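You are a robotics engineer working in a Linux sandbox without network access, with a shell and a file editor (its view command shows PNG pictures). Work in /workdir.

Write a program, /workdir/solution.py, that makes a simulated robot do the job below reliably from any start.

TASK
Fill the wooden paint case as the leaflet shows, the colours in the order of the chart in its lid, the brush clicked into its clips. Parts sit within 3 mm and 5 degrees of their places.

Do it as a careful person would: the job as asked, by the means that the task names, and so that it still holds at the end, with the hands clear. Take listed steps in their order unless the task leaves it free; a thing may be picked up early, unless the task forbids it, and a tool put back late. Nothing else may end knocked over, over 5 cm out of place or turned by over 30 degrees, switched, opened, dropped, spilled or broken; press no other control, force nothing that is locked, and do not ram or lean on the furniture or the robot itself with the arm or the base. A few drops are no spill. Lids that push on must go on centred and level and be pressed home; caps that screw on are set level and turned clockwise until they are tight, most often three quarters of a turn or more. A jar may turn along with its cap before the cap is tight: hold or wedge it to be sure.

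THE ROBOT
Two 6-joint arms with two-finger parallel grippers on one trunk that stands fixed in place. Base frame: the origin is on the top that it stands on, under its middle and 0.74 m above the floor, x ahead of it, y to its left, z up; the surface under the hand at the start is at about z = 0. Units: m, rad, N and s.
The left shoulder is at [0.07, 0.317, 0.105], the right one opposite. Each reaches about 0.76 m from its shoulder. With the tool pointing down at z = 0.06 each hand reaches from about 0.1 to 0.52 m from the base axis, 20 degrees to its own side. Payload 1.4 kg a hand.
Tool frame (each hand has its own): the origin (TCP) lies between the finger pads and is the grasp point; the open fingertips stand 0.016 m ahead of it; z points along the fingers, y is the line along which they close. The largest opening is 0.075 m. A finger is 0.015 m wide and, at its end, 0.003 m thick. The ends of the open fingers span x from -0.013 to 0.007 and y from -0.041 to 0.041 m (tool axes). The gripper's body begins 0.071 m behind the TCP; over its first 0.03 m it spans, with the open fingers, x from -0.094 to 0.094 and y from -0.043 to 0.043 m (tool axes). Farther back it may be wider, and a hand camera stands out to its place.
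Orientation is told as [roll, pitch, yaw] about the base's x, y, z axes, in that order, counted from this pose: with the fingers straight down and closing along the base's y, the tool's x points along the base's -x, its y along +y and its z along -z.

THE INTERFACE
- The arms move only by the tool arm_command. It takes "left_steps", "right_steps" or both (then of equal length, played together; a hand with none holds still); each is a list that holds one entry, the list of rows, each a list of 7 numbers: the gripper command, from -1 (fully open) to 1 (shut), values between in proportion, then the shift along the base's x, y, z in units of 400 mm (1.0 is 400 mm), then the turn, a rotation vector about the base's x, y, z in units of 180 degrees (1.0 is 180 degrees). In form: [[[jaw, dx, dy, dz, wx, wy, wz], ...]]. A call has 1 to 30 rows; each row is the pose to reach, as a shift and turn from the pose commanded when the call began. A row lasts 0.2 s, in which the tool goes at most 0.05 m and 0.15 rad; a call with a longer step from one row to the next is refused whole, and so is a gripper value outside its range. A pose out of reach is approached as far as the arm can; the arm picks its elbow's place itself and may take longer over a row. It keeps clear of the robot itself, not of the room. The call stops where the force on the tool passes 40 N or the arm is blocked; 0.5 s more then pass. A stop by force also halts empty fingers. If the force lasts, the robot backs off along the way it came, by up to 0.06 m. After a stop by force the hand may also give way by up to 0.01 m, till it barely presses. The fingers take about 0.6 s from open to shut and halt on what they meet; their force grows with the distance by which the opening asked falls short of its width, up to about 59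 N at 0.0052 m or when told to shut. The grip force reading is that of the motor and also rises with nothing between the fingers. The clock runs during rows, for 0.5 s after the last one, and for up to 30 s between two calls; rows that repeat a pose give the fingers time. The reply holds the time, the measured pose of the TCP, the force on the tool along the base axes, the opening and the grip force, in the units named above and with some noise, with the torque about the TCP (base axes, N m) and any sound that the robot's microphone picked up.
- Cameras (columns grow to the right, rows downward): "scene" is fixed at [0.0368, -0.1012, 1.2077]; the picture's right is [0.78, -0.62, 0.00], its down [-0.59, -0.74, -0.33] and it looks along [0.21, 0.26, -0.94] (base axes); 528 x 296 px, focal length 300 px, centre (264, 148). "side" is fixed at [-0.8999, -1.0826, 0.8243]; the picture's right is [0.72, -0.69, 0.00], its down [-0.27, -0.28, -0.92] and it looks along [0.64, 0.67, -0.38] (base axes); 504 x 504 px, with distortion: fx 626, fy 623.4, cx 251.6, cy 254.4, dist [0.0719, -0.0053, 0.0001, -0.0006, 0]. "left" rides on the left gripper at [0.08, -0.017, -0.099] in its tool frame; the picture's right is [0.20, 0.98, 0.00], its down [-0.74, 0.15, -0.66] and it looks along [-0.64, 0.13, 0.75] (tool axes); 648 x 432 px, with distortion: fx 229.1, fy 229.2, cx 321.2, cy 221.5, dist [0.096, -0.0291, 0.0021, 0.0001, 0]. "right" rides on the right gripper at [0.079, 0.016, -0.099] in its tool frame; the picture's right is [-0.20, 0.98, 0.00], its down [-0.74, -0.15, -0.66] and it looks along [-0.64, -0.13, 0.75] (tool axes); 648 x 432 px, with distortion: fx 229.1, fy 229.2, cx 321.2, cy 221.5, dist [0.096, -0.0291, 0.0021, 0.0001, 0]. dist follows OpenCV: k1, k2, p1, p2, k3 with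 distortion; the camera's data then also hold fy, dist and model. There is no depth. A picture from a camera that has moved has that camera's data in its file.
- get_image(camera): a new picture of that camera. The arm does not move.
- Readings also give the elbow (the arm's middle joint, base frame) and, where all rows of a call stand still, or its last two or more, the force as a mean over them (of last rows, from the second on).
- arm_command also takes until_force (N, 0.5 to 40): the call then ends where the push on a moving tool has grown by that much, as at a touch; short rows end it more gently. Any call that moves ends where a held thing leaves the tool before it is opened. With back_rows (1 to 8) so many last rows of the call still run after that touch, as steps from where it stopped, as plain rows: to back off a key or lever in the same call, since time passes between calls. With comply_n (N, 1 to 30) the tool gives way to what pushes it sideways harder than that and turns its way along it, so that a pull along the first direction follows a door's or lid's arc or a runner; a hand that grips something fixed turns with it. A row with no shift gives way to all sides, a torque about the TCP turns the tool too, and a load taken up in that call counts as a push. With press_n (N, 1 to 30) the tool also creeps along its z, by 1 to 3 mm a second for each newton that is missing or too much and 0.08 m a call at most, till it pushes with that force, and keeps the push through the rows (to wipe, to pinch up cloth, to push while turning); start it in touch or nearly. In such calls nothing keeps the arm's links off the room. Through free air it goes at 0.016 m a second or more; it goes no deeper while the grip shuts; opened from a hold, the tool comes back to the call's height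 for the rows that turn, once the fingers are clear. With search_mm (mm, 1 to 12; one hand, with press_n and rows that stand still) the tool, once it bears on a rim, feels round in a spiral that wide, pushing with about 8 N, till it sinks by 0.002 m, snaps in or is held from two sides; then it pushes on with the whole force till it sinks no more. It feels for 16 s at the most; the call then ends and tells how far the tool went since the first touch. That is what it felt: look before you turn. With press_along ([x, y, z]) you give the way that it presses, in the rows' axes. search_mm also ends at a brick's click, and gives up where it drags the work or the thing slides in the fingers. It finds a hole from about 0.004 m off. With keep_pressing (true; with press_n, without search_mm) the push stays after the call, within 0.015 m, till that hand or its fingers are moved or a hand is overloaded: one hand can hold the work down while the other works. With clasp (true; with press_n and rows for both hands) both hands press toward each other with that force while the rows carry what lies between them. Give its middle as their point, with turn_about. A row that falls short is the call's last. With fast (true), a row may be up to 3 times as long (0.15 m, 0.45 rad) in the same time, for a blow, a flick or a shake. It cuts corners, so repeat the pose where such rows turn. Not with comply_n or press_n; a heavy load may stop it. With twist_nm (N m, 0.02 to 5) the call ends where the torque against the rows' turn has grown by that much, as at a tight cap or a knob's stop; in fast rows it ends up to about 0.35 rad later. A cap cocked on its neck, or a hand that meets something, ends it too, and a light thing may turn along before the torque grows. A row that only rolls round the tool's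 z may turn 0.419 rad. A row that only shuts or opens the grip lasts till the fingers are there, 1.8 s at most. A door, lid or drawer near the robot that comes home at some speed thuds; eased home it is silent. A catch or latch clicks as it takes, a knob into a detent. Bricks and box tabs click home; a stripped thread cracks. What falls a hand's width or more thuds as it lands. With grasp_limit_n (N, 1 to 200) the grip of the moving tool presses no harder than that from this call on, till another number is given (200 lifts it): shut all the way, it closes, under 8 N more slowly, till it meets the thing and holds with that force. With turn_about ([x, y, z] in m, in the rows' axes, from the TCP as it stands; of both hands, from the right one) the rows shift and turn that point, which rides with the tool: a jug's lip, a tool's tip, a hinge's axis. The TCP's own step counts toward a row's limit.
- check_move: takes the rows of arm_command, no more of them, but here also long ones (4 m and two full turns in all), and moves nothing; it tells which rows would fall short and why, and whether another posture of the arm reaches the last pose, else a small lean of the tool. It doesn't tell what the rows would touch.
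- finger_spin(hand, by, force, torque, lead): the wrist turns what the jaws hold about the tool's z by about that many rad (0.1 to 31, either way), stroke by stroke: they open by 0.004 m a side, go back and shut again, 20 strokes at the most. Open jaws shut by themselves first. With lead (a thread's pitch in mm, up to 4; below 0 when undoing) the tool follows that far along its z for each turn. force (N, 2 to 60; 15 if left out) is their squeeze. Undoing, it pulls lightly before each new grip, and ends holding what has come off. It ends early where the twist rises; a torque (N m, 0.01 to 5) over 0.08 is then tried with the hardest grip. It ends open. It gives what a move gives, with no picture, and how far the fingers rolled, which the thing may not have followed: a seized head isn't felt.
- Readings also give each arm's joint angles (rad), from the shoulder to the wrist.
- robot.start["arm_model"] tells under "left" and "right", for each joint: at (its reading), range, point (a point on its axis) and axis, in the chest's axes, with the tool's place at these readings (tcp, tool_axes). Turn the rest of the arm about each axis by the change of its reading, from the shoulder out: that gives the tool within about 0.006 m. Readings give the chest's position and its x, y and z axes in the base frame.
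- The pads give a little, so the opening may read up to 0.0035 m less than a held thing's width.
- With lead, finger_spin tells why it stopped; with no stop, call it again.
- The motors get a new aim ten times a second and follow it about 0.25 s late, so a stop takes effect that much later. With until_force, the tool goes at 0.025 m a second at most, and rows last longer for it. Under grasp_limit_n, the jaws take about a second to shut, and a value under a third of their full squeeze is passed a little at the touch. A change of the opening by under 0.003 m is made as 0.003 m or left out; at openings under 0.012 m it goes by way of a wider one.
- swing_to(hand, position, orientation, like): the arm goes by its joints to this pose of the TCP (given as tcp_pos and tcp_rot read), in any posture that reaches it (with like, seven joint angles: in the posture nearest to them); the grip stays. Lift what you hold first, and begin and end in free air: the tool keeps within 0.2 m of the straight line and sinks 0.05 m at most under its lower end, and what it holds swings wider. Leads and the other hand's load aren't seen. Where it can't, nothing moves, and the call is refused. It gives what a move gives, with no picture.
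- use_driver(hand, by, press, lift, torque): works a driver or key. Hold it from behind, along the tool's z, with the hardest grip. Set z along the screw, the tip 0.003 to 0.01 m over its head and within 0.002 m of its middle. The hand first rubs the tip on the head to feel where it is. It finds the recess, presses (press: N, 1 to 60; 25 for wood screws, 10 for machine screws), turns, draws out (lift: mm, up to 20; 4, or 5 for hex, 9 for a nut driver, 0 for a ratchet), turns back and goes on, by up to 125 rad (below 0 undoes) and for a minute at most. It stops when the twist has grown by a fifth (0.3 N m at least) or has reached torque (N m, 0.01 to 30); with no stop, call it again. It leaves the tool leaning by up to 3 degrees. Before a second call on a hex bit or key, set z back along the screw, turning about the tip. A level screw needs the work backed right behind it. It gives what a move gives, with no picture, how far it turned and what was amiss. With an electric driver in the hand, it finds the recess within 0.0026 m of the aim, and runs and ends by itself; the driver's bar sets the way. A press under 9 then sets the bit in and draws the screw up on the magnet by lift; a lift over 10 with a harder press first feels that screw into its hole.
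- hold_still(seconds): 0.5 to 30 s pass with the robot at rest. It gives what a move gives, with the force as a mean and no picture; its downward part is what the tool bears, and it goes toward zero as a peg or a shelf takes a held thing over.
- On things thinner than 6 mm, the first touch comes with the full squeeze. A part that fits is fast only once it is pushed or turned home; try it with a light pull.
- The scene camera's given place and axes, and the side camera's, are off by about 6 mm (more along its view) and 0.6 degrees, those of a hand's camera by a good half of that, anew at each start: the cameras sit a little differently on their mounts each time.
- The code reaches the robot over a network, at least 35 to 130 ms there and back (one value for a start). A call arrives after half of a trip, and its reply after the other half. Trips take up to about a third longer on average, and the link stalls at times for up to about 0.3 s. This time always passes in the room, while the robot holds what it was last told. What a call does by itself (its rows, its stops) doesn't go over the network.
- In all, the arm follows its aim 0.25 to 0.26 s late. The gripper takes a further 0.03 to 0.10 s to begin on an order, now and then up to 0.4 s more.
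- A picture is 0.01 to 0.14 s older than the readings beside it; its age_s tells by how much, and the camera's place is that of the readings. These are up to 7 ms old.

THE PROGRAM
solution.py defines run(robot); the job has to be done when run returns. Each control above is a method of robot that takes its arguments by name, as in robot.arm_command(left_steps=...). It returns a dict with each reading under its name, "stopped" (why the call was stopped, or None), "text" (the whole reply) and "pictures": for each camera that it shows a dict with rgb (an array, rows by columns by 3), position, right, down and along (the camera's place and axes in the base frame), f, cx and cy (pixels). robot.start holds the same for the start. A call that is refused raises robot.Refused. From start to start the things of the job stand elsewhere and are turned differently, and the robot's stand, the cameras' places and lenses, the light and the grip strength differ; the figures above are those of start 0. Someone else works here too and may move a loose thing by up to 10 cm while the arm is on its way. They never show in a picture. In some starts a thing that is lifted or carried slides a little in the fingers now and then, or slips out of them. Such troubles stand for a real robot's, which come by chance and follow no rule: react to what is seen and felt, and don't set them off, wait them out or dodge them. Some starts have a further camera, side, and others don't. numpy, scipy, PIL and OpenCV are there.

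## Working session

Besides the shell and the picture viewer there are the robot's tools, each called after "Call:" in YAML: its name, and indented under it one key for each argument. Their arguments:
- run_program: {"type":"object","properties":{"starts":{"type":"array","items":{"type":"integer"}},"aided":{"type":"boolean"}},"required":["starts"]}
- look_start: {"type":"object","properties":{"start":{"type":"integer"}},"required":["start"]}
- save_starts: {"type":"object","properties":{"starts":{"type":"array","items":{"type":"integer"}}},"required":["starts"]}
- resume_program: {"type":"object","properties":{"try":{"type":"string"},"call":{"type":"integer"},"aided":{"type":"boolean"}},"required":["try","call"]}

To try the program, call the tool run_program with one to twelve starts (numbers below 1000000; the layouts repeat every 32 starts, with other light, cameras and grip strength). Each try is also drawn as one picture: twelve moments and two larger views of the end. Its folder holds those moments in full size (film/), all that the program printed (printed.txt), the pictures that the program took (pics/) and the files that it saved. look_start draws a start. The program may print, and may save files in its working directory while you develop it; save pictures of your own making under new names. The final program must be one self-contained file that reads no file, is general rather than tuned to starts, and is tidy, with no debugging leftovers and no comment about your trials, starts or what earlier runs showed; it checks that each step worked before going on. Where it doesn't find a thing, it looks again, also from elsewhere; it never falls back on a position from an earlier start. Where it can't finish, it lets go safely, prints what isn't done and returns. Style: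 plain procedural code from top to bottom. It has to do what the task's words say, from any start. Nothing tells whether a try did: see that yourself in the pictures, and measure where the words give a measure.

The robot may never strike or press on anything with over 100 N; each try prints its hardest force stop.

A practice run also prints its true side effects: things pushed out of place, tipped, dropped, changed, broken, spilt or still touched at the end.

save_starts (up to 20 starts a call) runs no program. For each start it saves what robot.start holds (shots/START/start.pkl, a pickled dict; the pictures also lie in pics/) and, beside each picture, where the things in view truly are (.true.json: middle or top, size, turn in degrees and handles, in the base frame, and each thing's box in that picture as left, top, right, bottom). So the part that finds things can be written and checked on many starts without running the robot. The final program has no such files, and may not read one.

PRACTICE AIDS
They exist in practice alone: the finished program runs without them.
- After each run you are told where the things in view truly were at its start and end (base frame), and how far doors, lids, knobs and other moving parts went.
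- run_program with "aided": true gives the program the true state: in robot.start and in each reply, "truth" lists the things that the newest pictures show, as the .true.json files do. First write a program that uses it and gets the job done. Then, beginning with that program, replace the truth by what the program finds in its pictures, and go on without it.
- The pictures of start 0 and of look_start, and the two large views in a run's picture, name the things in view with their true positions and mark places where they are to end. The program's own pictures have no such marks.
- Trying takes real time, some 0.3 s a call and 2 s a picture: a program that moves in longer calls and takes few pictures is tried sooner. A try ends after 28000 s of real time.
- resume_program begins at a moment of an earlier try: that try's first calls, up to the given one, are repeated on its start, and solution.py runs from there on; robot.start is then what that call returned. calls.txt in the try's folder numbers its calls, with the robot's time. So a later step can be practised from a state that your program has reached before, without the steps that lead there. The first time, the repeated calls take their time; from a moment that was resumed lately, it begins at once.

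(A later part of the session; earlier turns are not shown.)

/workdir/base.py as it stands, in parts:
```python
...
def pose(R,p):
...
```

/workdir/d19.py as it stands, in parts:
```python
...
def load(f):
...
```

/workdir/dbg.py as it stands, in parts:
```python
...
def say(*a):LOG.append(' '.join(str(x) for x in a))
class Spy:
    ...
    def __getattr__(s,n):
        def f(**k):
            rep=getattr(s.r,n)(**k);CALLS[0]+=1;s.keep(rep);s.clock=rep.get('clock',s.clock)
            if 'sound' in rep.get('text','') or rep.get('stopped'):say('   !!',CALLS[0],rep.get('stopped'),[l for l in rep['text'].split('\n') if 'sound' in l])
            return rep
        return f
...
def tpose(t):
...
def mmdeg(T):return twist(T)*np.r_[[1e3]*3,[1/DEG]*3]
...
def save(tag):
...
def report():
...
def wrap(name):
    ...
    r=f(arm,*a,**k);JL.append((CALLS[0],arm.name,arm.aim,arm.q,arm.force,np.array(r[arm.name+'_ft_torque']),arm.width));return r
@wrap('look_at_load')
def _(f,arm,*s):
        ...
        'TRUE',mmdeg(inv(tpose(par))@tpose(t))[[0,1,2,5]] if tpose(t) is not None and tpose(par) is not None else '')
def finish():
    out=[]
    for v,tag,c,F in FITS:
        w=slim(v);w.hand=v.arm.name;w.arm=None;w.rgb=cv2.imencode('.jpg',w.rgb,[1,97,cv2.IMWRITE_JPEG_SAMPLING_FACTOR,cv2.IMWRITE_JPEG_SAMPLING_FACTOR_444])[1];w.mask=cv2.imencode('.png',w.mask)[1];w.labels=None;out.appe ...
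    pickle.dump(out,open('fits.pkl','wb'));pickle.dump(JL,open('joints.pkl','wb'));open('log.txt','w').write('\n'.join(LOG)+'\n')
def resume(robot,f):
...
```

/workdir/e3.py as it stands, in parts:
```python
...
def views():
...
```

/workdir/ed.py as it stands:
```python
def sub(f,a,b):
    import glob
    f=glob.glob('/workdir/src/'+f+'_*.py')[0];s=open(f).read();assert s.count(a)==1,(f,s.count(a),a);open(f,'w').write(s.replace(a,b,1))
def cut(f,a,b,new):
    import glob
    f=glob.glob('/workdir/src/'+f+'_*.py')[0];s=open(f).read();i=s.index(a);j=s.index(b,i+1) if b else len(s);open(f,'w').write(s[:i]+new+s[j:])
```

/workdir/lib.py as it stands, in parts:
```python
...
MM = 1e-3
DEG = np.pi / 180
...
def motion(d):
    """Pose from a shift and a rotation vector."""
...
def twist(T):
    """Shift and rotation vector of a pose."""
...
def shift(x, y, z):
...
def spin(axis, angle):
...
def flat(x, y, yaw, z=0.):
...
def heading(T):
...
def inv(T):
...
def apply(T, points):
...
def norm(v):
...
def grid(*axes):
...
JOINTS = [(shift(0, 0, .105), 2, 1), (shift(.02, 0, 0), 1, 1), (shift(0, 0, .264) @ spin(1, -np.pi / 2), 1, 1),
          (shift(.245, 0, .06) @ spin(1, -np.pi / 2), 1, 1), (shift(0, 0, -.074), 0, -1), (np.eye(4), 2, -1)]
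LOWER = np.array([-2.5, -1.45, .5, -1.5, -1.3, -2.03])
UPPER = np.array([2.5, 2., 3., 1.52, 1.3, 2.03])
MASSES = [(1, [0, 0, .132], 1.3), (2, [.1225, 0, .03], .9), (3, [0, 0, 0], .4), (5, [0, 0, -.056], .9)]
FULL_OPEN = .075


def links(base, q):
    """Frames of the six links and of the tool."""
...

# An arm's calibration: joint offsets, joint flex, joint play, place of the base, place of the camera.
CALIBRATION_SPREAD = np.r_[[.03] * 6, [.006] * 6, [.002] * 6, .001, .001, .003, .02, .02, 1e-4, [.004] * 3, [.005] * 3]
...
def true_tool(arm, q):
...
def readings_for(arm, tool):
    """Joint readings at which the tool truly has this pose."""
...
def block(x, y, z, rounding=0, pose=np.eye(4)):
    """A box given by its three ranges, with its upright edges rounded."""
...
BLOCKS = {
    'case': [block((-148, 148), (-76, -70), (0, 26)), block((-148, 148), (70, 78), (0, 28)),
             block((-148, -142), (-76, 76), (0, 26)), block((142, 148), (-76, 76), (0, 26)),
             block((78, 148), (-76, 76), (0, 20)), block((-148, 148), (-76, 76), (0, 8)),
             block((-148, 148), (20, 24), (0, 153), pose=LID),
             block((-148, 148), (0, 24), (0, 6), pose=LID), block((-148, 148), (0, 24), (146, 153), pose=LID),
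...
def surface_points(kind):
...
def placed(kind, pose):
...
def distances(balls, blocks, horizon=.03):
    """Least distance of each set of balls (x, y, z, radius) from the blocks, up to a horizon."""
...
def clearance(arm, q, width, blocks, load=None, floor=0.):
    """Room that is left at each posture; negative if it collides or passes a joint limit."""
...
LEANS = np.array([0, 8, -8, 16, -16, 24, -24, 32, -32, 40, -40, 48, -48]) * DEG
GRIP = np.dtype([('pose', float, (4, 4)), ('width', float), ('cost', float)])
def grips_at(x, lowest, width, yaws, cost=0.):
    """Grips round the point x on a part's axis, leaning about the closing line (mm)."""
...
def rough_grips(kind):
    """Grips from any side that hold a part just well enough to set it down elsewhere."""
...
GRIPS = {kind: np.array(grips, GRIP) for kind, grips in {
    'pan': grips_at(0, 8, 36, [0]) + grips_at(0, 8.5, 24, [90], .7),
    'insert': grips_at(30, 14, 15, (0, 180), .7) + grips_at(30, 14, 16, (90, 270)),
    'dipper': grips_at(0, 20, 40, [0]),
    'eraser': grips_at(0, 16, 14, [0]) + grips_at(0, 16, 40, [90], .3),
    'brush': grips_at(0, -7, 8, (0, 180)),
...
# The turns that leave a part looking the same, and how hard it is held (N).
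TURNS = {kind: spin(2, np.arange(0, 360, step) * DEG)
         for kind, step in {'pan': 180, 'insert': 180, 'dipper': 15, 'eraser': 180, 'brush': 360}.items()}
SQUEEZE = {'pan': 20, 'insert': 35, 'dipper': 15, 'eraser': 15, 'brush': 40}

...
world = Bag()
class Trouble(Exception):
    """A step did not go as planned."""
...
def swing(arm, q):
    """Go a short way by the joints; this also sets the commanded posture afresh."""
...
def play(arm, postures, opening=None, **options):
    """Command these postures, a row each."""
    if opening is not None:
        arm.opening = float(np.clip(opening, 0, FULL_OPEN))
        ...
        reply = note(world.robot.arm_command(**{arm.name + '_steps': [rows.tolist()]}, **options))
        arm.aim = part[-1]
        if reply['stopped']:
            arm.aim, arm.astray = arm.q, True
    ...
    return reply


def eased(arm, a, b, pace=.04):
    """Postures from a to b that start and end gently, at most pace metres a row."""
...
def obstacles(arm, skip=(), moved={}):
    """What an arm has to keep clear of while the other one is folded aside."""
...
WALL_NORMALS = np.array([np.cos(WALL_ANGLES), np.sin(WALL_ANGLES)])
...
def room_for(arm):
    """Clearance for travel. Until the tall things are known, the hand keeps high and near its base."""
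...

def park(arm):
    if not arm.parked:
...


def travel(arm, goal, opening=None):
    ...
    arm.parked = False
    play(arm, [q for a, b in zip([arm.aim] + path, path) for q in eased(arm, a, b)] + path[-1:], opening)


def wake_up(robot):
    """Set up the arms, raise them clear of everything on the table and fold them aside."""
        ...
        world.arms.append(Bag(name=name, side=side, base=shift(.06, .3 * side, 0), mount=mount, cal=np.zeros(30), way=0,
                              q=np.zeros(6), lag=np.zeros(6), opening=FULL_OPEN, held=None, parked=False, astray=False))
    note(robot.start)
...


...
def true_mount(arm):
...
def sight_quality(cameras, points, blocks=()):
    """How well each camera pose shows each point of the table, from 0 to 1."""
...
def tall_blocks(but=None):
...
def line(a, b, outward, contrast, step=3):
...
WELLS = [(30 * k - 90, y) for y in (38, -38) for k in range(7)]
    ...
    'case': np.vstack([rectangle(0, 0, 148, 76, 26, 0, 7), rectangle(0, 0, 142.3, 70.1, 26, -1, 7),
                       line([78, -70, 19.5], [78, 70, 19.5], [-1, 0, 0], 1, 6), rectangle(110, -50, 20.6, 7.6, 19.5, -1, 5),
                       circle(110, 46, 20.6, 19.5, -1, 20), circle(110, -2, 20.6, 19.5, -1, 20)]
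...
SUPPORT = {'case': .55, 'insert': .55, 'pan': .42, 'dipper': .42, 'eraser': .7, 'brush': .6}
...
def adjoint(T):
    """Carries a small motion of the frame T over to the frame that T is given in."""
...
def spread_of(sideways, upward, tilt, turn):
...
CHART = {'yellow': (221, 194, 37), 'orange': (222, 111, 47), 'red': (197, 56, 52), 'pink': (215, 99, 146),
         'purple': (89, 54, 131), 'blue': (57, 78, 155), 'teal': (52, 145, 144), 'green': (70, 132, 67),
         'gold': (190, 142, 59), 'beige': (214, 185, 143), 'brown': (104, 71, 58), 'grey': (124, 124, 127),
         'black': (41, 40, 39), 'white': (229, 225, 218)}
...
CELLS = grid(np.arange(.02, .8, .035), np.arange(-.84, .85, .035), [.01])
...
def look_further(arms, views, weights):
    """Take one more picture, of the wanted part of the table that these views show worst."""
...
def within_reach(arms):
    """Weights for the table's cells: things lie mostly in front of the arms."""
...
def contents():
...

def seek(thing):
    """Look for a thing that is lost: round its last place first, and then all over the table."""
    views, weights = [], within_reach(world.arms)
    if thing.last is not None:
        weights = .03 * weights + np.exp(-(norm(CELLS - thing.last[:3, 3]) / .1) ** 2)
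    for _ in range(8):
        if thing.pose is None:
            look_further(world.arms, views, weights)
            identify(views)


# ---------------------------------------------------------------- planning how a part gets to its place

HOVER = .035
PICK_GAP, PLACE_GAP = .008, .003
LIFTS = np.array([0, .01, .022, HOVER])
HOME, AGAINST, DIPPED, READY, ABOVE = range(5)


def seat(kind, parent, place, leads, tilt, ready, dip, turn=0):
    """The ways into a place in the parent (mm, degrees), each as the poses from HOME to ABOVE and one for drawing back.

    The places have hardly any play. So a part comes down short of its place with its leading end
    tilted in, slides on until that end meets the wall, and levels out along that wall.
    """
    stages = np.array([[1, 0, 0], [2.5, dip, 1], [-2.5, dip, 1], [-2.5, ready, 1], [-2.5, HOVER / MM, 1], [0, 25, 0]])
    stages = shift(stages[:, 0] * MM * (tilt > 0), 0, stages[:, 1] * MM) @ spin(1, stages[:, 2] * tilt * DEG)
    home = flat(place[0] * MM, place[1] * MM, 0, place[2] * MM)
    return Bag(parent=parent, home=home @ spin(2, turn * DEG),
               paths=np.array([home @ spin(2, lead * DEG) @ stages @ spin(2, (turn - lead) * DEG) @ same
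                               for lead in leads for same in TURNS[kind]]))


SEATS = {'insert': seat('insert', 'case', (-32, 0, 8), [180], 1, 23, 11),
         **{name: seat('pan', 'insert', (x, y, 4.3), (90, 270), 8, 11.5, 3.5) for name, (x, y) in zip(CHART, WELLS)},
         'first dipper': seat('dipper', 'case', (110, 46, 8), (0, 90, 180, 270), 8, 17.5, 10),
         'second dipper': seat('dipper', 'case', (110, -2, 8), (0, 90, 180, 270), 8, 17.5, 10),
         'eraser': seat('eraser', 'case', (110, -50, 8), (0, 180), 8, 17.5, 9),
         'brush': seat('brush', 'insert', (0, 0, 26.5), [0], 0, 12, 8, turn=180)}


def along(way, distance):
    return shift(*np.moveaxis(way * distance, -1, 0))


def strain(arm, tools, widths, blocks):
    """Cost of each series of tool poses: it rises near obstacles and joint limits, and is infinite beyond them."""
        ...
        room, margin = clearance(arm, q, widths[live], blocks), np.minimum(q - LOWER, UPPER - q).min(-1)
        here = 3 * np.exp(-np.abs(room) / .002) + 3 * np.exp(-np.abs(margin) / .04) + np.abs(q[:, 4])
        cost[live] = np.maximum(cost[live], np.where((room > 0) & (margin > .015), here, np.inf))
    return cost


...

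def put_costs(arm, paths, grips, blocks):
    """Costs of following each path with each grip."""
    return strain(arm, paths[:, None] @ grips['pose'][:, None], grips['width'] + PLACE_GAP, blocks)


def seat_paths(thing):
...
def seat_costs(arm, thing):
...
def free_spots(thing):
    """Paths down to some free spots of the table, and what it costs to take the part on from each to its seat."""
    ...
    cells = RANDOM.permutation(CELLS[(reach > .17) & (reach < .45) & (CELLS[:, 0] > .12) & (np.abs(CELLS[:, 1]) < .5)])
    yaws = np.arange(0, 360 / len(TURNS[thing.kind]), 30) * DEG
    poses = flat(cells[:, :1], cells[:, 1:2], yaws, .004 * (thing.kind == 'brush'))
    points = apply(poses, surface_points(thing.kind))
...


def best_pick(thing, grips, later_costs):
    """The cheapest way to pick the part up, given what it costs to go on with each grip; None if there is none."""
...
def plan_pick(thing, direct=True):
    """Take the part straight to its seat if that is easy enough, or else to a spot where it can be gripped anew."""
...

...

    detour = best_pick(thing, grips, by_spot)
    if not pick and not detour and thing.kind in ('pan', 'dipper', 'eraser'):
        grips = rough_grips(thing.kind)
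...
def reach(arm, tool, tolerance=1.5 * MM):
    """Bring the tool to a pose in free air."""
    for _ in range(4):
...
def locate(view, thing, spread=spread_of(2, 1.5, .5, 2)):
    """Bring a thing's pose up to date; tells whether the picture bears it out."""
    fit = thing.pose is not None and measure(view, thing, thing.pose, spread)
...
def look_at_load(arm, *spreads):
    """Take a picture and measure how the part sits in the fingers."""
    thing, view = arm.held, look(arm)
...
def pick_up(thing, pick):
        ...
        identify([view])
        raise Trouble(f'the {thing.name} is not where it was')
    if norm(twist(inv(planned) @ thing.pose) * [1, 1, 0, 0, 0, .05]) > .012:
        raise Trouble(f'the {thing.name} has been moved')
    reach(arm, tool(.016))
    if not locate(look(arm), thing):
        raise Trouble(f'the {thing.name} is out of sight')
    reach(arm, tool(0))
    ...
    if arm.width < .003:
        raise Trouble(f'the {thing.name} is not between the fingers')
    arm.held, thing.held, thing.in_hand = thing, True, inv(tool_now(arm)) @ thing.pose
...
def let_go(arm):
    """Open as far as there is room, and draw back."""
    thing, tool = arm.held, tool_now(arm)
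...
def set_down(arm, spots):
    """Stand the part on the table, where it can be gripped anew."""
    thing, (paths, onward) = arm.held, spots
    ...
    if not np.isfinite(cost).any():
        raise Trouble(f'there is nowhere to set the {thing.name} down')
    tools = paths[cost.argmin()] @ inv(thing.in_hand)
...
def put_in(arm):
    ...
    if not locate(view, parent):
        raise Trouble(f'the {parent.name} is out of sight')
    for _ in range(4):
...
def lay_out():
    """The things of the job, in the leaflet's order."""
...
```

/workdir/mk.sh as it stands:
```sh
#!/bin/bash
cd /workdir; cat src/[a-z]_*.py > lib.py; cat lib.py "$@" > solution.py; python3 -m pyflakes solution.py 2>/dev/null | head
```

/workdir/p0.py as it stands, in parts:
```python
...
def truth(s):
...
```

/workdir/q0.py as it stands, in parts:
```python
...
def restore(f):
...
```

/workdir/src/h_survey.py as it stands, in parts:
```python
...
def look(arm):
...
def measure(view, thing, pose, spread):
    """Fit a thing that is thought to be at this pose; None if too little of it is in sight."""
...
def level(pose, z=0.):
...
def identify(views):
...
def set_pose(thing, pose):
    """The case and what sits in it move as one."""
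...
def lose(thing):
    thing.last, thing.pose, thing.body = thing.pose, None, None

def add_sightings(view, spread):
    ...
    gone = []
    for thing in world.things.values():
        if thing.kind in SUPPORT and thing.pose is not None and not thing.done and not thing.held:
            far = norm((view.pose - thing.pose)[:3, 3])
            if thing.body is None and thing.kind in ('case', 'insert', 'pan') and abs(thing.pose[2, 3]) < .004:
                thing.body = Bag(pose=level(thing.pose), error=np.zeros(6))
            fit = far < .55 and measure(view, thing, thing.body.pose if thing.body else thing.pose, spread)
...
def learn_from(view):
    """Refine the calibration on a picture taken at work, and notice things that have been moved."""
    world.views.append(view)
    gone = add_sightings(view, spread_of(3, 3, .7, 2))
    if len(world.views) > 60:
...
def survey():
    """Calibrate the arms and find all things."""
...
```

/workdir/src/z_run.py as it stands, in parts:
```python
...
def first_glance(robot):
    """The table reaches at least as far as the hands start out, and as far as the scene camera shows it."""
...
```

```bash
cd /workdir; cat > e1.py <<'E'
from ed import *
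sub('a','''FULL_OPEN = .075
''','''STIFFNESS = np.array([80, 80, 80, 10, 10, 10])
FRICTION = np.array([.1, .28, .2, .15, .2, .1]) * DEG
FULL_OPEN = .075
''')
sub('a','''# An arm's calibration:''','''def give(q, force):
    """How far the soft joints have to be commanded on for the finger pads to push with this force."""
    frames = links(np.eye(4), q)
    pads = apply(frames[-1], [[0, 0, .012]])[0]
    return np.array([sign * np.cross(pads - frame[:3, 3], force) @ frame[:3, axis]
                     for frame, (_, axis, sign) in zip(frames, JOINTS)]) / STIFFNESS


# An arm's calibration:''')
sub('b','block((-148, 148), (-76, 76), (0, 8)),','block((-148, 148), (-76, 76), (0, 6.5)),')
sub('c',"grips_at(0, 8, 36, [0]) + grips_at(0, 8.5, 24, [90], .7)","grips_at(0, 8.5, 36, [0]) + grips_at(0, 9.2, 24, [90], .7)")
sub('c','''TURNS = {kind: spin(2, np.arange(0, 360, step) * DEG)
         for kind, step in {'pan': 180, 'insert': 180, 'dipper': 15, 'eraser': 180, 'brush': 360}.items()}
''','''HALF_TURNS = spin(2, np.array([0, np.pi]))
TURNS = {'pan': HALF_TURNS, 'insert': HALF_TURNS, 'eraser': HALF_TURNS,
         'dipper': spin(2, np.arange(0, 360, 15) * DEG), 'brush': spin(0, LEANS[:11])}
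''')
sub('d','''        arm.aim = part[-1]
''','''        for step in np.diff(np.vstack([arm.aim, part]), axis=0):
            arm.drag = np.clip(arm.drag + step, -FRICTION, FRICTION)
        arm.aim = part[-1]
''')
sub('d','''for q in eased(arm, a, b)] + path[-1:], opening)
''','''for q in eased(arm, a, b)] + path[-1:], opening)
    note_sag(arm, .8)
''')
sub('d','''def park(arm):''','''def note_sag(arm, weight):
    """At rest in free air, learn how far the joints stand off their command, friction aside."""
    arm.sag = arm.sag + weight * (np.clip(arm.aim - arm.q - arm.drag, -.03, .03) - arm.sag)


def park(arm):''')
sub('d','''q=np.zeros(6), lag=np.zeros(6), opening=FULL_OPEN, held=None, parked=False, astray=False))''',
 '''q=np.zeros(6), sag=np.zeros(6), drag=np.zeros(6), opening=FULL_OPEN,
                              held=None, parked=False, astray=False))''')
sub('f',"line([78, -70, 19.5], [78, 70, 19.5], [-1, 0, 0], 1, 6)","line([78, -70, 19.5], [78, 70, 19.5], [-1, 0, 0], 0, 6)")
sub('h','''    world.views.append(view)
    gone =''','''    for thing in world.things.values():
        if thing.body and norm((thing.pose - thing.body.pose)[:2, 3]) > .005:
            thing.body = None
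    world.views.append(view)
    gone =''')
cut('i','HOVER = .035','def along','''HOVER = .035
PICK_GAP, PLACE_GAP, SLACK = .008, .002, .002
LIFTS = np.array([0, .01, .022, HOVER])
HOME, AGAINST, DIPPED, READY, ABOVE = range(5)


def seat(kind, parent, place, depth, leads, tilt, dip, ready, turn=0):
    """The ways into a place in the parent (mm, degrees), each as the poses from HOME to ABOVE and one for drawing back.

    The places have hardly any play. So a part comes down short of its place with its leading end
    tilted in, slides on until that end meets the wall, and levels out along that wall.
    """
    stages = np.array([[.5, 0, 0], [1.5, dip, 1], [-2.5, dip, 1], [-2.5, ready, 1], [-2.5, HOVER / MM, 1], [0, 25, 0]])
    stages = shift(stages[:, 0] * MM * (tilt > 0), 0, stages[:, 1] * MM) @ spin(1, stages[:, 2] * tilt * DEG)
    home = flat(place[0] * MM, place[1] * MM, 0, place[2] * MM)
    return Bag(parent=parent, home=home @ spin(2, turn * DEG), depth=depth * MM, leads=np.repeat(leads, len(TURNS[kind])) * DEG,
               paths=np.array([home @ spin(2, lead * DEG) @ stages @ spin(2, (turn - lead) * DEG) @ same
                               for lead in leads for same in TURNS[kind]]))


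SEATS = {'insert': seat('insert', 'case', (-32.3, 0, 6.5), 13, [180], 1, 12, 25),
         **{name: seat('pan', 'insert', (x, y, 4), 6, (90, 270), 8, 3.7, 12) for name, (x, y) in zip(CHART, WELLS)},
         'first dipper': seat('dipper', 'case', (110, 46, 7.6), 12, (0, 90, 180, 270), 8, 11.5, 18),
         'second dipper': seat('dipper', 'case', (110, -2, 7.6), 12, (0, 90, 180, 270), 8, 11.5, 18),
         'eraser': seat('eraser', 'case', (110, -50, 7.6), 12, (0, 180), 8, 9.4, 18),
         'brush': seat('brush', 'insert', (0, 0, 26.5), 6, [0], 0, 7, 12, turn=180)}


''')
sub('i','''def strain(arm, tools, widths, blocks):''','''def strain(arm, tools, widths, blocks, slack=0.):''')
sub('i','''        here = 3 * np.exp(-np.abs(room) / .002) + 3 * np.exp(-np.abs(margin) / .04) + np.abs(q[:, 4])
        cost[live] = np.maximum(cost[live], np.where((room > 0) & (margin > .015), here, np.inf))''',
'''        here = 3 * np.exp(-np.maximum(room, -slack) / .002) + 3 * np.exp(-np.abs(margin) / .04) + np.abs(q[:, 4])
        cost[live] = np.maximum(cost[live], np.where((room > -slack) & (margin > .02 * (not slack)), here, np.inf))''')
sub('i','''def put_costs(arm, paths, grips, blocks):''','''def put_costs(arm, paths, grips, blocks, slack=0.):''')
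sub('i','''grips['width'] + PLACE_GAP, blocks)''','''grips['width'] + PLACE_GAP, blocks, slack)''')
sub('i','''    yaws = np.arange(0, 360 / len(TURNS[thing.kind]), 30) * DEG
''','''    yaws = np.arange(0, {'dipper': 1, 'brush': 360}.get(thing.kind, 180), 30) * DEG
''')
E
python3 e1.py
cat > src/j_handle.py <<'E'


# ---------------------------------------------------------------- handling the parts

def tool_now(arm):
    return true_tool(arm, arm.q)


def steer(arm, tools, pushes=None, pace=.012):
    """Move through true tool poses, allowing for sag and friction; at each, push with the given force."""
    aims, q, drag = [arm.aim], arm.q, arm.drag
    for tool, push in zip(tools, np.zeros((len(tools), 3)) if pushes is None else pushes):
        goal = readings_for(arm, tool)
        q, drag = goal, np.clip(drag + 4 * (goal - q), -FRICTION, FRICTION)
        aims.append(np.clip(goal + arm.sag + drag + give(goal, push), LOWER - .01, UPPER + .01))
    return play(arm, [q for a, b in zip(aims, aims[1:]) for q in eased(arm, a, b, pace)] + aims[-1:])


def reach(arm, tool, tolerance=1.2 * MM):
    """Bring the tool to a pose in free air."""
    for _ in range(5):
        steer(arm, [tool])
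        note_sag(arm, .6)
        if norm((tool - tool_now(arm))[:3, 3] * [1, 1, .7]) < tolerance:
            break


def relax(arm):
    """Stop pushing."""
    steer(arm, [tool_now(arm)], [[0, 0, -.3]])


def set_jaws(arm, opening, **options):
    play(arm, [arm.aim] * 3, opening, **options)


def locate(view, thing, spread=spread_of(2, 1.5, .5, 2)):
    """Bring a thing's pose up to date; tells whether the picture bears it out."""
    fit = thing.pose is not None and measure(view, thing, thing.pose, spread)
    if fit and fit.support > SUPPORT[thing.kind]:
        set_pose(thing, fit.place)
        return True
    return False


# How far a part may be from where it was gripped, in the tool's axes: as it is, and after it has slid.
IN_GRIP = np.diag(np.r_[np.array([1.2, .4, 1.2]) * MM, np.array([.6, 2, .6]) * DEG])
SLID = np.diag(np.r_[np.array([4, .6, 4]) * MM, np.array([1.5, 10, 1.5]) * DEG])


def look_at_load(arm):
    """Take a picture and measure how the part sits in the fingers."""
    thing, view = arm.held, look(arm)
    tool = view.pose @ inv(true_mount(arm))
    tight, loose = (measure(view, thing, tool @ thing.gripped, adjoint(inv(thing.gripped)) @ s) for s in (IN_GRIP, SLID))
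    if tight and loose.support > max(SUPPORT[thing.kind], tight.support + .12):
        thing.in_hand = thing.gripped = true_mount(arm) @ loose.pose
    elif tight and tight.support > SUPPORT[thing.kind]:
        thing.in_hand = true_mount(arm) @ tight.pose
    thing.pose = tool @ thing.in_hand
    return view


def take_hold(thing, pick):
    """Go to the part, making sure of its place on the way, and shut the fingers on it."""
    arm = pick.arm

    def tool(distance):
        return along(pick.way, distance) @ level(thing.pose, thing.pose[2, 3]) @ pick.hold

    travel(arm, readings_for(arm, tool(HOVER)), pick.width + PICK_GAP)
    planned, view = thing.pose, look(arm)
    learn_from(view)
    if not locate(view, thing, spread_of(3, 2, .5, 4)):
        lose(thing)
        identify([view])
        raise Trouble(f'the {thing.name} is not where it was')
    if norm(twist(inv(planned) @ thing.pose) * [1, 1, 0, 0, 0, .05 * (thing.kind != 'dipper')]) > .012:
        raise Trouble(f'the {thing.name} has been moved')
    reach(arm, tool(.016), 2 * MM)
    if not locate(look(arm), thing):
        raise Trouble(f'the {thing.name} is out of sight')
    reach(arm, tool(0))
    set_jaws(arm, 0, grasp_limit_n=SQUEEZE[thing.kind])
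    if not .5 * pick.width - .001 < arm.width < pick.width + .004:
        raise Trouble(f'the {thing.name} is not between the fingers')


def pick_up(thing, pick):
    arm = pick.arm
    take_hold(thing, pick)
    error = twist(inv(tool_now(arm)) @ level(thing.pose, thing.pose[2, 3]) @ pick.hold)
    thing.in_hand = thing.gripped = motion(error * [1, 0, 1, 0, 1, 0]) @ inv(pick.hold)
    arm.held, thing.held, thing.body = thing, True, None
    steer(arm, [along(pick.way, HOVER) @ tool_now(arm)], pace=.02)


def held_costs(arm, paths):
    grip = np.array([(inv(arm.held.in_hand), arm.width + .001, 0)], GRIP)
    return put_costs(arm, paths, grip, obstacles(arm, [arm.held.name]), SLACK)[:, 0]


def let_go(arm, thing):
    """Open as far as there is room, and draw back."""
    relax(arm)
    tool, widths = tool_now(arm), arm.width + np.array([.0045, .007, .01, .014])
    room = clearance(arm, np.tile(np.clip(arm.q, LOWER, UPPER), (len(widths), 1)), widths, obstacles(arm, [thing.name]))
    set_jaws(arm, widths[max(0, (room > min(.0015, room[0] - 1e-4)).sum() - 1) * (room[0] > .0005)])
    arm.held, thing.held = None, False
    steer(arm, [shift(0, 0, HOVER) @ tool])


def set_down(arm, spots):
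    """Stand the part on the table, where it can be gripped anew."""
    thing, (paths, onward) = arm.held, spots
    paths = (paths[:, None] @ TURNS[thing.kind][:, None]).reshape(-1, len(LIFTS), 4, 4)
    cost = held_costs(arm, paths) + np.repeat(onward, len(TURNS[thing.kind]))
    if not np.isfinite(cost).any():
        raise Trouble(f'there is nowhere to set the {thing.name} down')
    path = paths[cost.argmin()]
    travel(arm, readings_for(arm, path[-1] @ inv(thing.in_hand)))
    learn_from(look_at_load(arm))
    reach(arm, path[1] @ inv(thing.in_hand), 2 * MM)
    steer(arm, [path[0] @ inv(thing.in_hand)] * 2, [[0, 0, 0], [0, 0, -1]], .005)
    thing.pose = level(tool_now(arm) @ thing.in_hand, path[0, 2, 3])
    let_go(arm, thing)
    view = look(arm)
    if not locate(view, thing, spread_of(3, 2, .5, 5)):
        lose(thing)
        identify([view])


def off_seat(thing, pose):
    """How far a part at this pose is from its place: sideways, upward and in tilt."""
    place = SEATS[thing.name]
    T = inv(world.things[place.parent].pose @ place.home) @ pose
    return norm(T[:2, 3]), T[2, 3], np.arcsin(min(1, norm(T[2, :1 if thing.kind == 'brush' else 2])))


def slide_in(arm, tools, lead):
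    """Dip the leading end in, slide up to the wall and level out, with a light push and a little shaking."""
    steps = [(DIPPED, 0, 0, 0), (DIPPED, 0, 0, 1.5), (DIPPED, 0, .7, 2), (DIPPED, 0, -.7, 2), (AGAINST, .8, .6, 1.5),
             (AGAINST, 1.2, -.6, 1.5), (AGAINST, 1.2, 0, 2), (HOME, .5, 0, 2), (HOME, 0, .8, 2.5), (HOME, -.8, 0, 2.5),
             (HOME, 0, -.8, 2.5), (HOME, .4, 0, 2.5), (HOME, 0, 0, 1.2)]
    steer(arm, [tools[step[0]] for step in steps], apply(spin(2, lead), np.array(steps)[:, 1:] * [1, 1, -1]), .006)


def click_in(arm, tools):
    """Press the brush down, harder and harder, until the clips take it."""
    steer(arm, [tools[DIPPED]] * 5, [[0, 0, 0], [0, 0, -2], [.7, .7, -3], [-.7, -.7, -3], [0, 0, -3]], .006)
    for force in range(8, 33, 4):
        reply = steer(arm, [tools[DIPPED]], [[0, 0, -force]], .008)
        if 'click' in reply['text']:
            break
    steer(arm, [tools[HOME]], [[0, 0, -1]])


def put_in(arm):
    """Put the part into its seat, and let go only when it is seen to be in; False if this grip doesn't get it there."""
    thing = arm.held
    place = SEATS[thing.name]
    parent, tried = world.things[place.parent], np.zeros(len(place.paths))
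    for _ in range(4):
        cost = held_costs(arm, seat_paths(thing)) + 2 * tried
        if not np.isfinite(cost).any():
            return False
        k = cost.argmin()
        tried += place.leads == place.leads[k]
        travel(arm, readings_for(arm, seat_paths(thing)[k, ABOVE] @ inv(thing.in_hand)))
        view = look_at_load(arm)
        learn_from(view)
        if not locate(view, parent):
            raise Trouble(f'the {parent.name} is out of sight')
        if np.isinf(held_costs(arm, seat_paths(thing)[k, None])[0]):
            continue
        for _ in range(4):
            reach(arm, seat_paths(thing)[k, READY] @ inv(thing.in_hand), .9 * MM)
            locate(look_at_load(arm), parent, spread_of(1, 1, .3, .5))
            if norm((seat_paths(thing)[k, READY] - thing.pose)[:2, 3]) < 1.2 * MM:
                break
        tools = seat_paths(thing)[k] @ inv(thing.in_hand)
        if thing.kind == 'brush':
            click_in(arm, tools)
        else:
            slide_in(arm, tools, heading(parent.pose) + place.leads[k])
        locate(look_at_load(arm), parent, spread_of(1.5, 1.5, .4, .6))
        sideways, upward, _ = off_seat(thing, thing.pose)
        if sideways < 3 * MM and upward < .5 * place.depth:
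            let_go(arm, thing)
            thing.pose, thing.done = parent.pose @ place.home, True
            check_seat(look(arm), thing)
            return True
        relax(arm)
        steer(arm, [shift(0, 0, HOVER - upward) @ tool_now(arm)])
    return False


def check_seat(view, thing):
    """Take a part off the done ones if a picture shows that it is not in its place."""
    place = SEATS[thing.name]
    parent = world.things[place.parent]
    if not locate(view, parent):
        return
    home = parent.pose @ place.home
    tight, loose = (measure(view, thing, home, s) for s in (spread_of(.7, .7, 1, 1), spread_of(3, 3, 7, 5)))
    if tight and tight.share > .4:
        fit = loose if loose.support > max(.75, tight.support + .08) else tight
        sideways, upward, tilt = off_seat(thing, fit.place)
        if fit.support < .7 * SUPPORT[thing.kind]:
            lose(thing)
        elif sideways > 2.5 * MM or upward > 2 * MM or tilt > 5 * DEG:
            thing.pose, thing.done = fit.place, False


def put_aside(thing):
    pick = plan_pick(thing, direct=False)
    if not pick:
        raise Trouble(f'the {thing.name} cannot be gripped')
    pick_up(thing, pick)
    set_down(pick.arm, pick.spots)


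def in_the_way(change):
    """The things that the case would run into."""
    blocks = placed('case', change @ world.things['case'].pose)
    others = [thing for thing in world.things.values() if thing.pose is not None and thing.name != 'case' and not thing.done]
    return [thing for thing in others
            if distances(np.pad(apply(thing.pose, surface_points(thing.kind)), ((0, 0), (0, 1))), blocks) < .006]


def draw_case_forward():
    """Draw the case a little way toward its front, by a clip of the insert, to get at what is behind its lid."""
    case, insert = world.things['case'], world.things['insert']
    ways = heading(case.pose) - np.pi / 2 + np.array([0, 25, -25, 50, -50]) * DEG
    changes = [shift(length * np.cos(way), length * np.sin(way), 0) for length in (.042, .03) for way in ways]
    change = min(changes, key=lambda change: any(thing.kind not in GRIPS for thing in in_the_way(change)))
    for thing in in_the_way(change):
        if thing.kind in GRIPS:
            put_aside(thing)
    pick = insert.done and not in_the_way(change) and best_pick(insert, GRIPS['insert'], lambda arm, useful: 0)
    if not pick:
        raise Trouble('the case cannot be drawn forward')
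    arm, push = pick.arm, np.array([0, 0, -1.])
    take_hold(insert, pick)
    start, world.drawn = tool_now(arm), True
    for share in np.minimum(1, np.arange(1, 25) / 8):
        goal = along(change[:3, 3], share) @ start
        steer(arm, [goal], [push], .006)
        miss = (goal - tool_now(arm))[:2, 3]
        push[:2] = np.clip(push[:2] + 120 * miss, -12, 12)
        if share == 1 and norm(miss) < .003:
            break
    case.body = None
    set_pose(case, level(tool_now(arm) @ inv(start) @ case.pose))
    let_go(arm, insert)
    locate(look(arm), insert, spread_of(3, 1.5, .5, 2))
E
cat > q1.py <<'E'
from q0 import *
restore('runs/012_start19/survey.pkl')
for a in world.arms:a.cal*=0
world.table_reach[:]=2
for s in range(32):
    tr=truth(s);out=[]
    for sh in (0,.042):
        lay_out();T=world.things;T['case'].pose=tr['wooden paint case']@shift(0,-sh,0);o=[]
        for name in SEATS:
            th=T[name];c=min((seat_costs(arm,th)+GRIPS[th.kind]['cost']).min() for arm in world.arms);o.append('X' if np.isinf(c) else str(min(9,int(c))))
            th.pose=T[SEATS[name].parent].pose@SEATS[name].home
        o=''.join(o);out.append(' '.join([o[0],o[1:8],o[8:15],o[15:]]))
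    print('%2d'%s,tr['wooden paint case'][:2,3].round(2),int(heading(tr['wooden paint case'])/DEG),'\t',' | '.join(out))
E
sed -i 's/thing.last, thing.pose, thing.body = thing.pose, None, None/thing.last = thing.last if thing.pose is None else thing.pose\n    thing.pose, thing.body, thing.done = None, None, False/' src/h_survey.py; ./mk.sh; python3 q1.py
```

```text
 0 [0.3 0.2] -89 	 0 1132211 0000000 0000 | 0 1131111 0000000 0000
 1 [0.4 0.2] -26 	 0 0111111 0000001 1000 | 0 0111101 0000001 1000
 2 [ 0.3 -0. ] 159 	 0 0010000 0000000 0000 | 0 0010000 1100000 0000
 3 [0.3 0. ] -95 	 0 1111110 0000000 0000 | 0 1111110 0000000 0000
 4 [ 0.4 -0. ] -171 	 0 2111110 1111100 0000 | 0 2111110 1111000 0000
 5 [ 0.3 -0.1] -80 	 0 0111111 0000000 1000 | 0 0011111 0000000 1000
 6 [ 0.3 -0.1] -95 	 0 1021211 0000000 1000 | 0 0021111 0000000 0000
 7 [0.3 0.1] -90 	 0 1132211 0000000 0000 | 0 1131111 0000000 0000
 8 [ 0.3 -0.1] -101 	 0 1111211 0000000 0000 | 0 1111110 0000000 0000
 9 [ 0.3 -0. ] -108 	 0 1111110 0000000 0000 | 0 1111110 0000000 0000
10 [ 0.4 -0.1] -95 	 0 1121211 0000000 0000 | 0 1111211 0000000 0000
11 [0.5 0.1] -176 	 0 3221111 2111111 0000 | 0 3221111 2111110 1000
12 [0.4 0.1] 4 	 0 0000011 0001111 1010 | 0 0000011 0011111 1120
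13 [ 0.6 -0. ] 13 	 0 111223X 1111223 XXX0 | 0 111123X 1111122 XXX0
14 [0.3 0.1] -84 	 0 1121211 0000000 0000 | 0 1121100 0000000 0000
15 [ 0.5 -0. ] -173 	 2 3332111 X432211 0000 | 2 X333211 4322111 0000
16 [ 0.4 -0.1] -86 	 0 1111223 0000000 1000 | 0 0011112 0000000 1000
17 [0.3 0.2] -26 	 0 0111100 1000000 0000 | 0 1111100 0000000 0000
18 [ 0.3 -0.1] -86 	 0 0011112 0000000 1000 | 0 0011111 0000000 1000
19 [0.5 0. ] -87 	 0 2234455 1111221 1000 | 0 1232343 0111111 1000
20 [ 0.3 -0.2] -77 	 0 0112332 0000000 1000 | 0 0111232 0000000 1000
21 [ 0.5 -0.1] -179 	 0 2111100 2111111 0000 | 0 2111110 3221111 0000
22 [0.3 0.1] -90 	 0 1111111 0000000 0000 | 0 1111100 0000000 0000
23 [ 0.3 -0.2] -87 	 0 0122332 0000000 1000 | 0 0022332 0000000 1000
24 [0.4 0.3] -63 	 0 1221211 0000000 0000 | 0 1221211 0000000 0000
25 [0.3 0.1] -88 	 0 1111100 0000000 0000 | 0 1111100 0000000 0000
26 [0.5 0.2] -155 	 0 2111110 1111100 1000 | 0 1111110 1111000 1000
27 [0.5 0.2] -10 	 0 0111111 0111111 2220 | 0 0011111 0111112 2220
28 [0.3 0. ] -93 	 0 1111211 0000000 0000 | 0 1111110 0000000 0000
29 [0.2 0.1] 81 	 0 0000000 0001100 0000 | 0 0000000 0001000 0000
30 [0.5 0.2] -35 	 0 0111111 0001111 1110 | 0 0111111 0001111 1110
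31 [ 0.4 -0.1] -97 	 0 1121211 0000000 0000 | 0 1111211 0000000 0000
```

```bash
cd /workdir; cat > e1.py <<'E'
from ed import *
cut('j','def in_the_way',None,'''def in_the_way(goal):
    """The things that the case would run into on its way to this pose."""
    case = world.things['case']
    blocks = [b for share in (.3, .6, 1) for b in placed('case', along((goal - case.pose)[:3, 3], share) @ case.pose)]

    def gap(thing, blocks):
        return distances(np.pad(apply(thing.pose, surface_points(thing.kind)), ((0, 0), (0, 1))), blocks)

    return [thing for thing in world.things.values() if thing.pose is not None and thing is not case and not thing.done
            and gap(thing, blocks) < min(.006, gap(thing, placed('case', case.pose)) - .001)]


def hardship(thing):
    """How hard it is to get at the part and at its seat. A part that is not found is taken to be under the lid."""
    case = world.things['case']
    if thing.pose is None:
        return 60 + 500 * (inv(world.case_home) @ case.pose)[1, 3]
    pick = best_pick(thing, GRIPS[thing.kind], lambda arm, useful: 0)
    rough = not pick and thing.kind in SMALL and best_pick(thing, rough_grips(thing.kind), lambda arm, useful: 5)
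    seat_cost = min((seat_costs(arm, thing) + GRIPS[thing.kind]['cost']).min() for arm in world.arms)
    return ((pick or rough).cost if pick or rough else 60) + min(seat_cost, 30)


def better_case_pose(thing):
    """Where the case should stand to make this part easier; None if moving it would not help."""
    case = world.things['case']
    now, best, least = case.pose, None, hardship(thing) - 3
    for distance, way in grid([CASE_PLAY, 2 * CASE_PLAY], np.arange(0, 360, 30) * DEG):
        goal = world.case_home @ shift(distance * np.cos(way), distance * np.sin(way), 0)
        goal = along((goal - now)[:3, 3] * [1, 1, 0], 1) @ now
        blocking = in_the_way(goal)
        corners = apply(goal, surface_points('case'))
        on_table = (corners[:, :2] @ WALL_NORMALS < world.table_reach).all()
        if on_table and distances(np.pad(corners, ((0, 0), (0, 1))), BLOCKS['stand']) > .01 and all(
                other.kind in GRIPS and other is not thing for other in blocking):
            set_pose(case, goal)
            cost = hardship(thing) + len(blocking) + 25 * (distance > CASE_PLAY)
            set_pose(case, now)
            if cost < least:
                best, least = goal, cost
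    return best


def slide_case(goal):
    """Clear the way, and slide the case over the table by a clip of the insert."""
    case, insert = world.things['case'], world.things['insert']
    for thing in in_the_way(goal):
        put_aside(thing)
    pick = best_pick(insert, GRIPS['insert'], lambda arm, useful: 0)
    if not pick or in_the_way(goal):
        raise Trouble('the case cannot be moved')
    arm, push = pick.arm, np.array([0, 0, -1.])
    take_hold(insert, pick)
    start, way, case.body = tool_now(arm), (goal - case.pose)[:3, 3] * [1, 1, 0], None
    for share in np.minimum(1, np.arange(1, 36) * .006 / norm(way)):
        steer(arm, [along(way, share) @ start], [push], .006)
        miss = share * way - (tool_now(arm) - start)[:3, 3]
        push[:2] = np.clip(push[:2] + 120 * miss[:2], -12, 12)
        if share == 1 and norm(miss[:2]) < .003:
            break
    set_pose(case, level(tool_now(arm) @ inv(start) @ case.pose))
    let_go(arm, insert)
    locate(look(arm), insert, spread_of(3, 1.5, .5, 2))
''')
sub('i',"PICK_GAP, PLACE_GAP, SLACK = .008, .002, .002\n","PICK_GAP, PLACE_GAP, SLACK = .008, .002, .002\nCASE_PLAY = .042  # how far the case may end from where it stood\nSMALL = ('pan', 'dipper', 'eraser')\n")
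sub('i',"thing.kind in ('pan', 'dipper', 'eraser')","thing.kind in SMALL")
sub('j','''    pick = plan_pick(thing, direct=False)
''','''    pick = thing.kind in GRIPS and plan_pick(thing, direct=False)
''')
E
python3 e1.py
cat >> src/z_run.py <<'E'


def recover():
    """After a trouble: find out what the hands still hold, put that down safely, and get the fingers clear."""
    for arm in world.arms:
        if arm.astray:
            arm.astray = False
            swing(arm, np.clip(arm.q, LOWER, UPPER))
        if arm.parked:
            continue
        thing = arm.held
        if thing and arm.width < .003:
            thing.pose, thing.held, arm.held = tool_now(arm) @ thing.in_hand, False, None
            lose(thing)
        if not arm.held:
            set_jaws(arm, max(arm.opening, arm.width + .006))
        tool = tool_now(arm)
        for up in (shift(0, 0, HOVER) @ tool, tool @ shift(0, 0, -HOVER)):
            q = readings_for(arm, up)
            if tool[2, 3] < .06 and room_for(arm)(q[None]) > room_for(arm)(np.clip(arm.q, LOWER, UPPER)[None]):
                steer(arm, [up])
                break


def attempt(step, *arguments):
    """Do a step; if it goes wrong, say so and get ready to go on."""
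    for action in (lambda: step(*arguments), recover, recover):
        try:
            action()
            return
        except (Trouble, world.robot.Refused) as trouble:
            print(trouble)


def carry_on(thing):
    """Bring a part one stage nearer to its seat."""
    for arm in world.arms:
        if arm.held and not (arm.held is thing and put_in(arm)):
            set_down(arm, free_spots(arm.held))
    for other in (world.things['case'], thing):
        if other.pose is None:
            seek(other)
    if thing.done or world.things['case'].pose is None:
        return
    pick = None if thing.pose is None else plan_pick(thing)
    if (not pick or pick.cost > 16) and world.things['insert'].done:
        goal = better_case_pose(thing)
        if goal is not None:
            slide_case(goal)
            return
    if not pick:
        raise Trouble(f"the {thing.name} cannot be {'found' if thing.pose is None else 'gripped'}")
    pick_up(thing, pick)
    if pick.spots or not put_in(pick.arm):
        set_down(pick.arm, pick.spots or free_spots(thing))


def inspect():
    """Look at the case from above and check every part that has been put in."""
    for _ in range(2):
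        parts = [thing for thing in contents() if thing.kind != 'insert']
        points = np.array([thing.pose[:3, 3] for thing in parts]).reshape(-1, 3) + [0, 0, .016]


def run(robot):
    lay_out()
    first_glance(robot)
    wake_up(robot)
    survey()
    world.case_home = world.things['case'].pose
    for name in SEATS:
        thing = world.things[name]
        for _ in range(7):
            if not thing.done and (SEATS[name].parent == 'case' or world.things['insert'].done):
                attempt(carry_on, thing)
    for arm in world.arms:
        attempt(park, arm)
    left = [name for name in SEATS if not world.things[name].done]
    print('not done: ' + ', '.join(left) if left else 'The case is filled.')
E
cat > e1.py <<'E'
s=open('dbg.py').read()
i=s.index("@wrap('look_at_load')");j=s.index("def finish")
s=s[:i]+'''def rel(t):
    H=world.things[SEATS[t.name].parent].pose@SEATS[t.name].home
    return min((mmdeg(inv(H)@t.pose@S) for S in TURNS[t.kind]),key=lambda x:norm(x[3:]))
def f1(x):return '['+' '.join('%.1f'%v for v in x)+']'
@wrap('look_at_load')
def _(f,arm):
    t=arm.held;old=t.gripped;v=f(arm);F=FITS[-1][3]
    say('   c%d load'%CALLS[0],[x[4] and round(x[4],2) for x in F[:2]],'SLID'*(old is not t.gripped),f1(mmdeg(t.in_hand@inv(old))),'w%.1f'%(arm.width*1e3),'F',f1(arm.force));return v
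@wrap('locate')
def _(f,view,thing,*a):
    old=thing.pose;r=f(view,thing,*a);h=view.arm.held
    say('   c%d loc'%CALLS[0],thing.name,getattr(thing,'dbg',0),f1(mmdeg(inv(old)@thing.pose)) if r else 'FAILED','rel '+f1(rel(h)) if h else '');return r
@wrap('lose')
def _(f,t):say('   LOST',t.name,getattr(t,'dbg',0));f(t)
@wrap('plan_pick')
def _(f,t,*a,**k):
    TAG[0]=t.name;t0=time.process_time();p=f(t,*a,**k)
    say(t.name,'call',CALLS[0],p and (p.arm.name,round(p.cost,1),'w',round(p.width*1e3),'lean',round(np.arccos(-p.hold[2,2])/DEG),'via spot' if p.spots else ''),'%.1fs'%(time.process_time()-t0));return p
@wrap('off_seat')
def _(f,t,pose):
    r=f(t,pose)
    if t.held:say('   c%d IN'%CALLS[0],t.name,f1([r[0]*1e3,r[1]*1e3,r[2]/DEG]),'ok' if r[0]<.003 and r[1]<.5*SEATS[t.name].depth else 'MISSED')
    return r
@wrap('put_in')
def _(f,arm):
    r=f(arm)
    if not r:say('   NO WAY IN')
    return r
@wrap('seek')
def _(f,t):say('   SEEK',t.name,CALLS[0]);TAG[0]='seek';f(t);say('   found',t.pose is not None)
@wrap('slide_case')
def _(f,goal):
    c=world.things['case'];say('SLIDE',CALLS[0],f1(mmdeg(inv(c.pose)@goal)),[t.name for t in in_the_way(goal)]);f(goal);say('   slid',f1(mmdeg(inv(goal)@c.pose)))
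@wrap('better_case_pose')
def _(f,t):t0=time.process_time();r=f(t);say('   better case pose',r is not None,'%.1fs'%(time.process_time()-t0));return r
@wrap('check_seat')
def _(f,view,t):
    f(view,t);par=world.things[SEATS[t.name].parent];F=[x for x in FITS[-1][3] if x[0]==t.name and x[3] is not None][-2:]
    say('   c%d seat'%CALLS[0],t.name,t.done,*['%.2f/%.2f %s'%(x[4],x[5],f1(mmdeg(inv(x[2])@x[3])[:5])) for x in F],
        'TRUE '+f1(mmdeg(inv(tpose(par)@SEATS[t.name].home)@tpose(t))[:3]) if tpose(t) is not None and tpose(par) is not None else '')
@wrap('survey')
def _(f):f();report();save('survey')
def print(*a):say('PRINT',CALLS[0],*a)
@wrap('run')
def _(f,robot):
    try:f(Spy(robot));report()
    except Exception:
        import traceback;say('CRASH',traceback.format_exc());raise
    finally:finish();save('end')
'''+s[j:]
s=s.replace("""if 'sound' in rep.get('text','') or rep.get('stopped'):say('   !!',CALLS[0],rep.get('stopped'),[l for l in rep['text'].split('\\n') if 'sound' in l])""",
"""odd=[l for l in rep.get('text','').split('\\n') if n!='get_image' and not l.startswith(('left_','right_','clock','chest')) and l.strip()]
            if rep.get('stopped') or (odd and str(odd) not in SEEN) or 'sound' in str(odd):say('   !!',CALLS[0],rep.get('stopped'),str(odd)[:300]);SEEN.add(str(odd))""").replace("JL=[]","JL=[];SEEN=set()")
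open('dbg.py','w').write(s)
E
python3 e1.py; python3 - <<'E'
import pickle
L=pickle.load(open('/workdir/runs/006_start19/log.pkl','rb'))
for x in L[1][:1] if isinstance(L,tuple) else L[:1]:
    for y in x:
        if isinstance(y,dict) and 'text' in y:print(y['text'][:900],list(y))
E
```

```text
taken ['stopped', 'text', 'taken', 'truth', 'pictures']
```

```bash
cd /workdir; python3 - <<'E'
import pickle
L=pickle.load(open('/workdir/runs/006_start19/log.pkl','rb'))
L=L[1] if isinstance(L,tuple) else L
n=0
for x in L:
    for y in x:
        if isinstance(y,dict) and 'text' in y and len(y['text'])>20 and n<1:print(y['text'][:1200],list(y));n+=1
E
```

```text
(no output)
```

```bash
cd /workdir; python3 - <<'E'
import pickle,glob
def walk(x,d=0):
    if isinstance(x,dict):
        if 'left_tcp_pos' in x:yield x
    elif isinstance(x,(list,tuple)) and d<4:
        for y in x:yield from walk(y,d+1)
seen=0
for f in glob.glob('runs/00[568]*/log.pkl'):
    for y in walk(pickle.load(open(f,'rb'))):
        if y.get('text') and y.get('clock',0)>0 and seen<2:print(f,repr(y['text'][:900]),list(y));seen+=1
E
```

```text
(no output)
```

```bash
cd /workdir; cat > e1.py <<'E'
from ed import *
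cut('j','def check_seat','def put_aside','''def check_seat(view, thing):
    """Tell from a picture whether a part sits in its place; if the picture leaves that open, nothing changes."""
    place = SEATS[thing.name]
    parent = world.things[place.parent]
    if not locate(view, parent):
        return
    home = parent.pose @ place.home
    tight, loose = (measure(view, thing, home, s) for s in (spread_of(.7, .7, 1, 1), spread_of(3, 3, 7, 5)))
    if tight and tight.share > .4:
        fit = loose if loose.support > max(.75, tight.support + .08) else tight
        sideways, upward, tilt = off_seat(thing, fit.place)
        if fit.support > .68:
            thing.done = sideways < 2.5 * MM and upward < 2 * MM and tilt < 5 * DEG
            thing.pose = home if thing.done else fit.place
        elif fit.support < .7 * SUPPORT[thing.kind]:
            lose(thing)


''')
cut('h','def seek(thing)',None,'''def around(pose, radius=.1):
    return np.exp(-(norm(CELLS - pose[:3, 3]) / radius) ** 2)
''')
cut('z','def inspect','def run','''def inspect():
    """Look at the case from above and check every part that has been put in."""
    views = []
    for _ in range(3):
        look_further(world.arms, views, around(world.things['case'].pose))
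    for thing in contents()[1:]:
        quality = sight_quality(np.array([view.pose for view in views]), thing.pose[None, :3, 3] + [0, 0, .016], tall_blocks())
        check_seat(views[quality.argmax()], thing)


''')
sub('z','def recover','''def seek(thing):
    """Look for a thing that is lost: round its last place first, and then all over the table."""
    views, weights = [], within_reach(world.arms)
    if thing.last is not None:
        weights = .03 * weights + around(thing.last)
    for _ in range(8):
        if thing.pose is None:
            look_further(world.arms, views, weights)
            identify(views)
        if thing.pose is None and views and thing.name in SEATS and thing.last is not None and thing.last[2, 3] > .005:
            check_seat(views[-1], thing)


def recover''')
cut('z','    for name in SEATS:\n','    for arm in world.arms:\n        attempt(park','''    for _ in range(3):
        for name in SEATS:
            thing = world.things[name]
            for _ in range(6):
                if not thing.done and (name == 'insert' or world.things['insert'].done):
                    attempt(carry_on, thing)
        if world.things['insert'].done:
            attempt(inspect)
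        if len(contents()) == len(SEATS):
            break
''')
E
python3 e1.py
cat > t5.py <<'E'
def run(robot):
    resume(robot,'/workdir/runs/012_start19/survey.pkl');say(repr(robot.start['text']),list(robot.start));T=world.things
    for a in world.arms:a.sag=np.zeros(6);a.drag=np.zeros(6)
    world.case_home=T['case'].pose
    try:
        attempt(carry_on,T['insert']);say('CALL',CALLS[0]);save('insert')
        for n in ('brush','yellow','orange'):
            attempt(carry_on,T[n])
        slide_case(T['case'].pose@shift(-.07,-.01,0))
    except Exception:
        import traceback;say('CRASH',traceback.format_exc())
    finally:finish()
@wrap('click_in')
def _(f,arm,tools):
    global steer
    s0=steer
    def s(*a,**k):
        r=s0(*a,**k);say('   press',a[2][-1],'F',f1(arm.force),'z %.1f'%((tool_now(arm)-tools[HOME])[2,3]*1e3));locate(look_at_load(arm),world.things['insert'],spread_of(2,3,.7,1));return r
    steer=s
    try:f(arm,tools)
    finally:steer=s0
E
./mk.sh dbg.py t5.py
```

```text
(no output)
```

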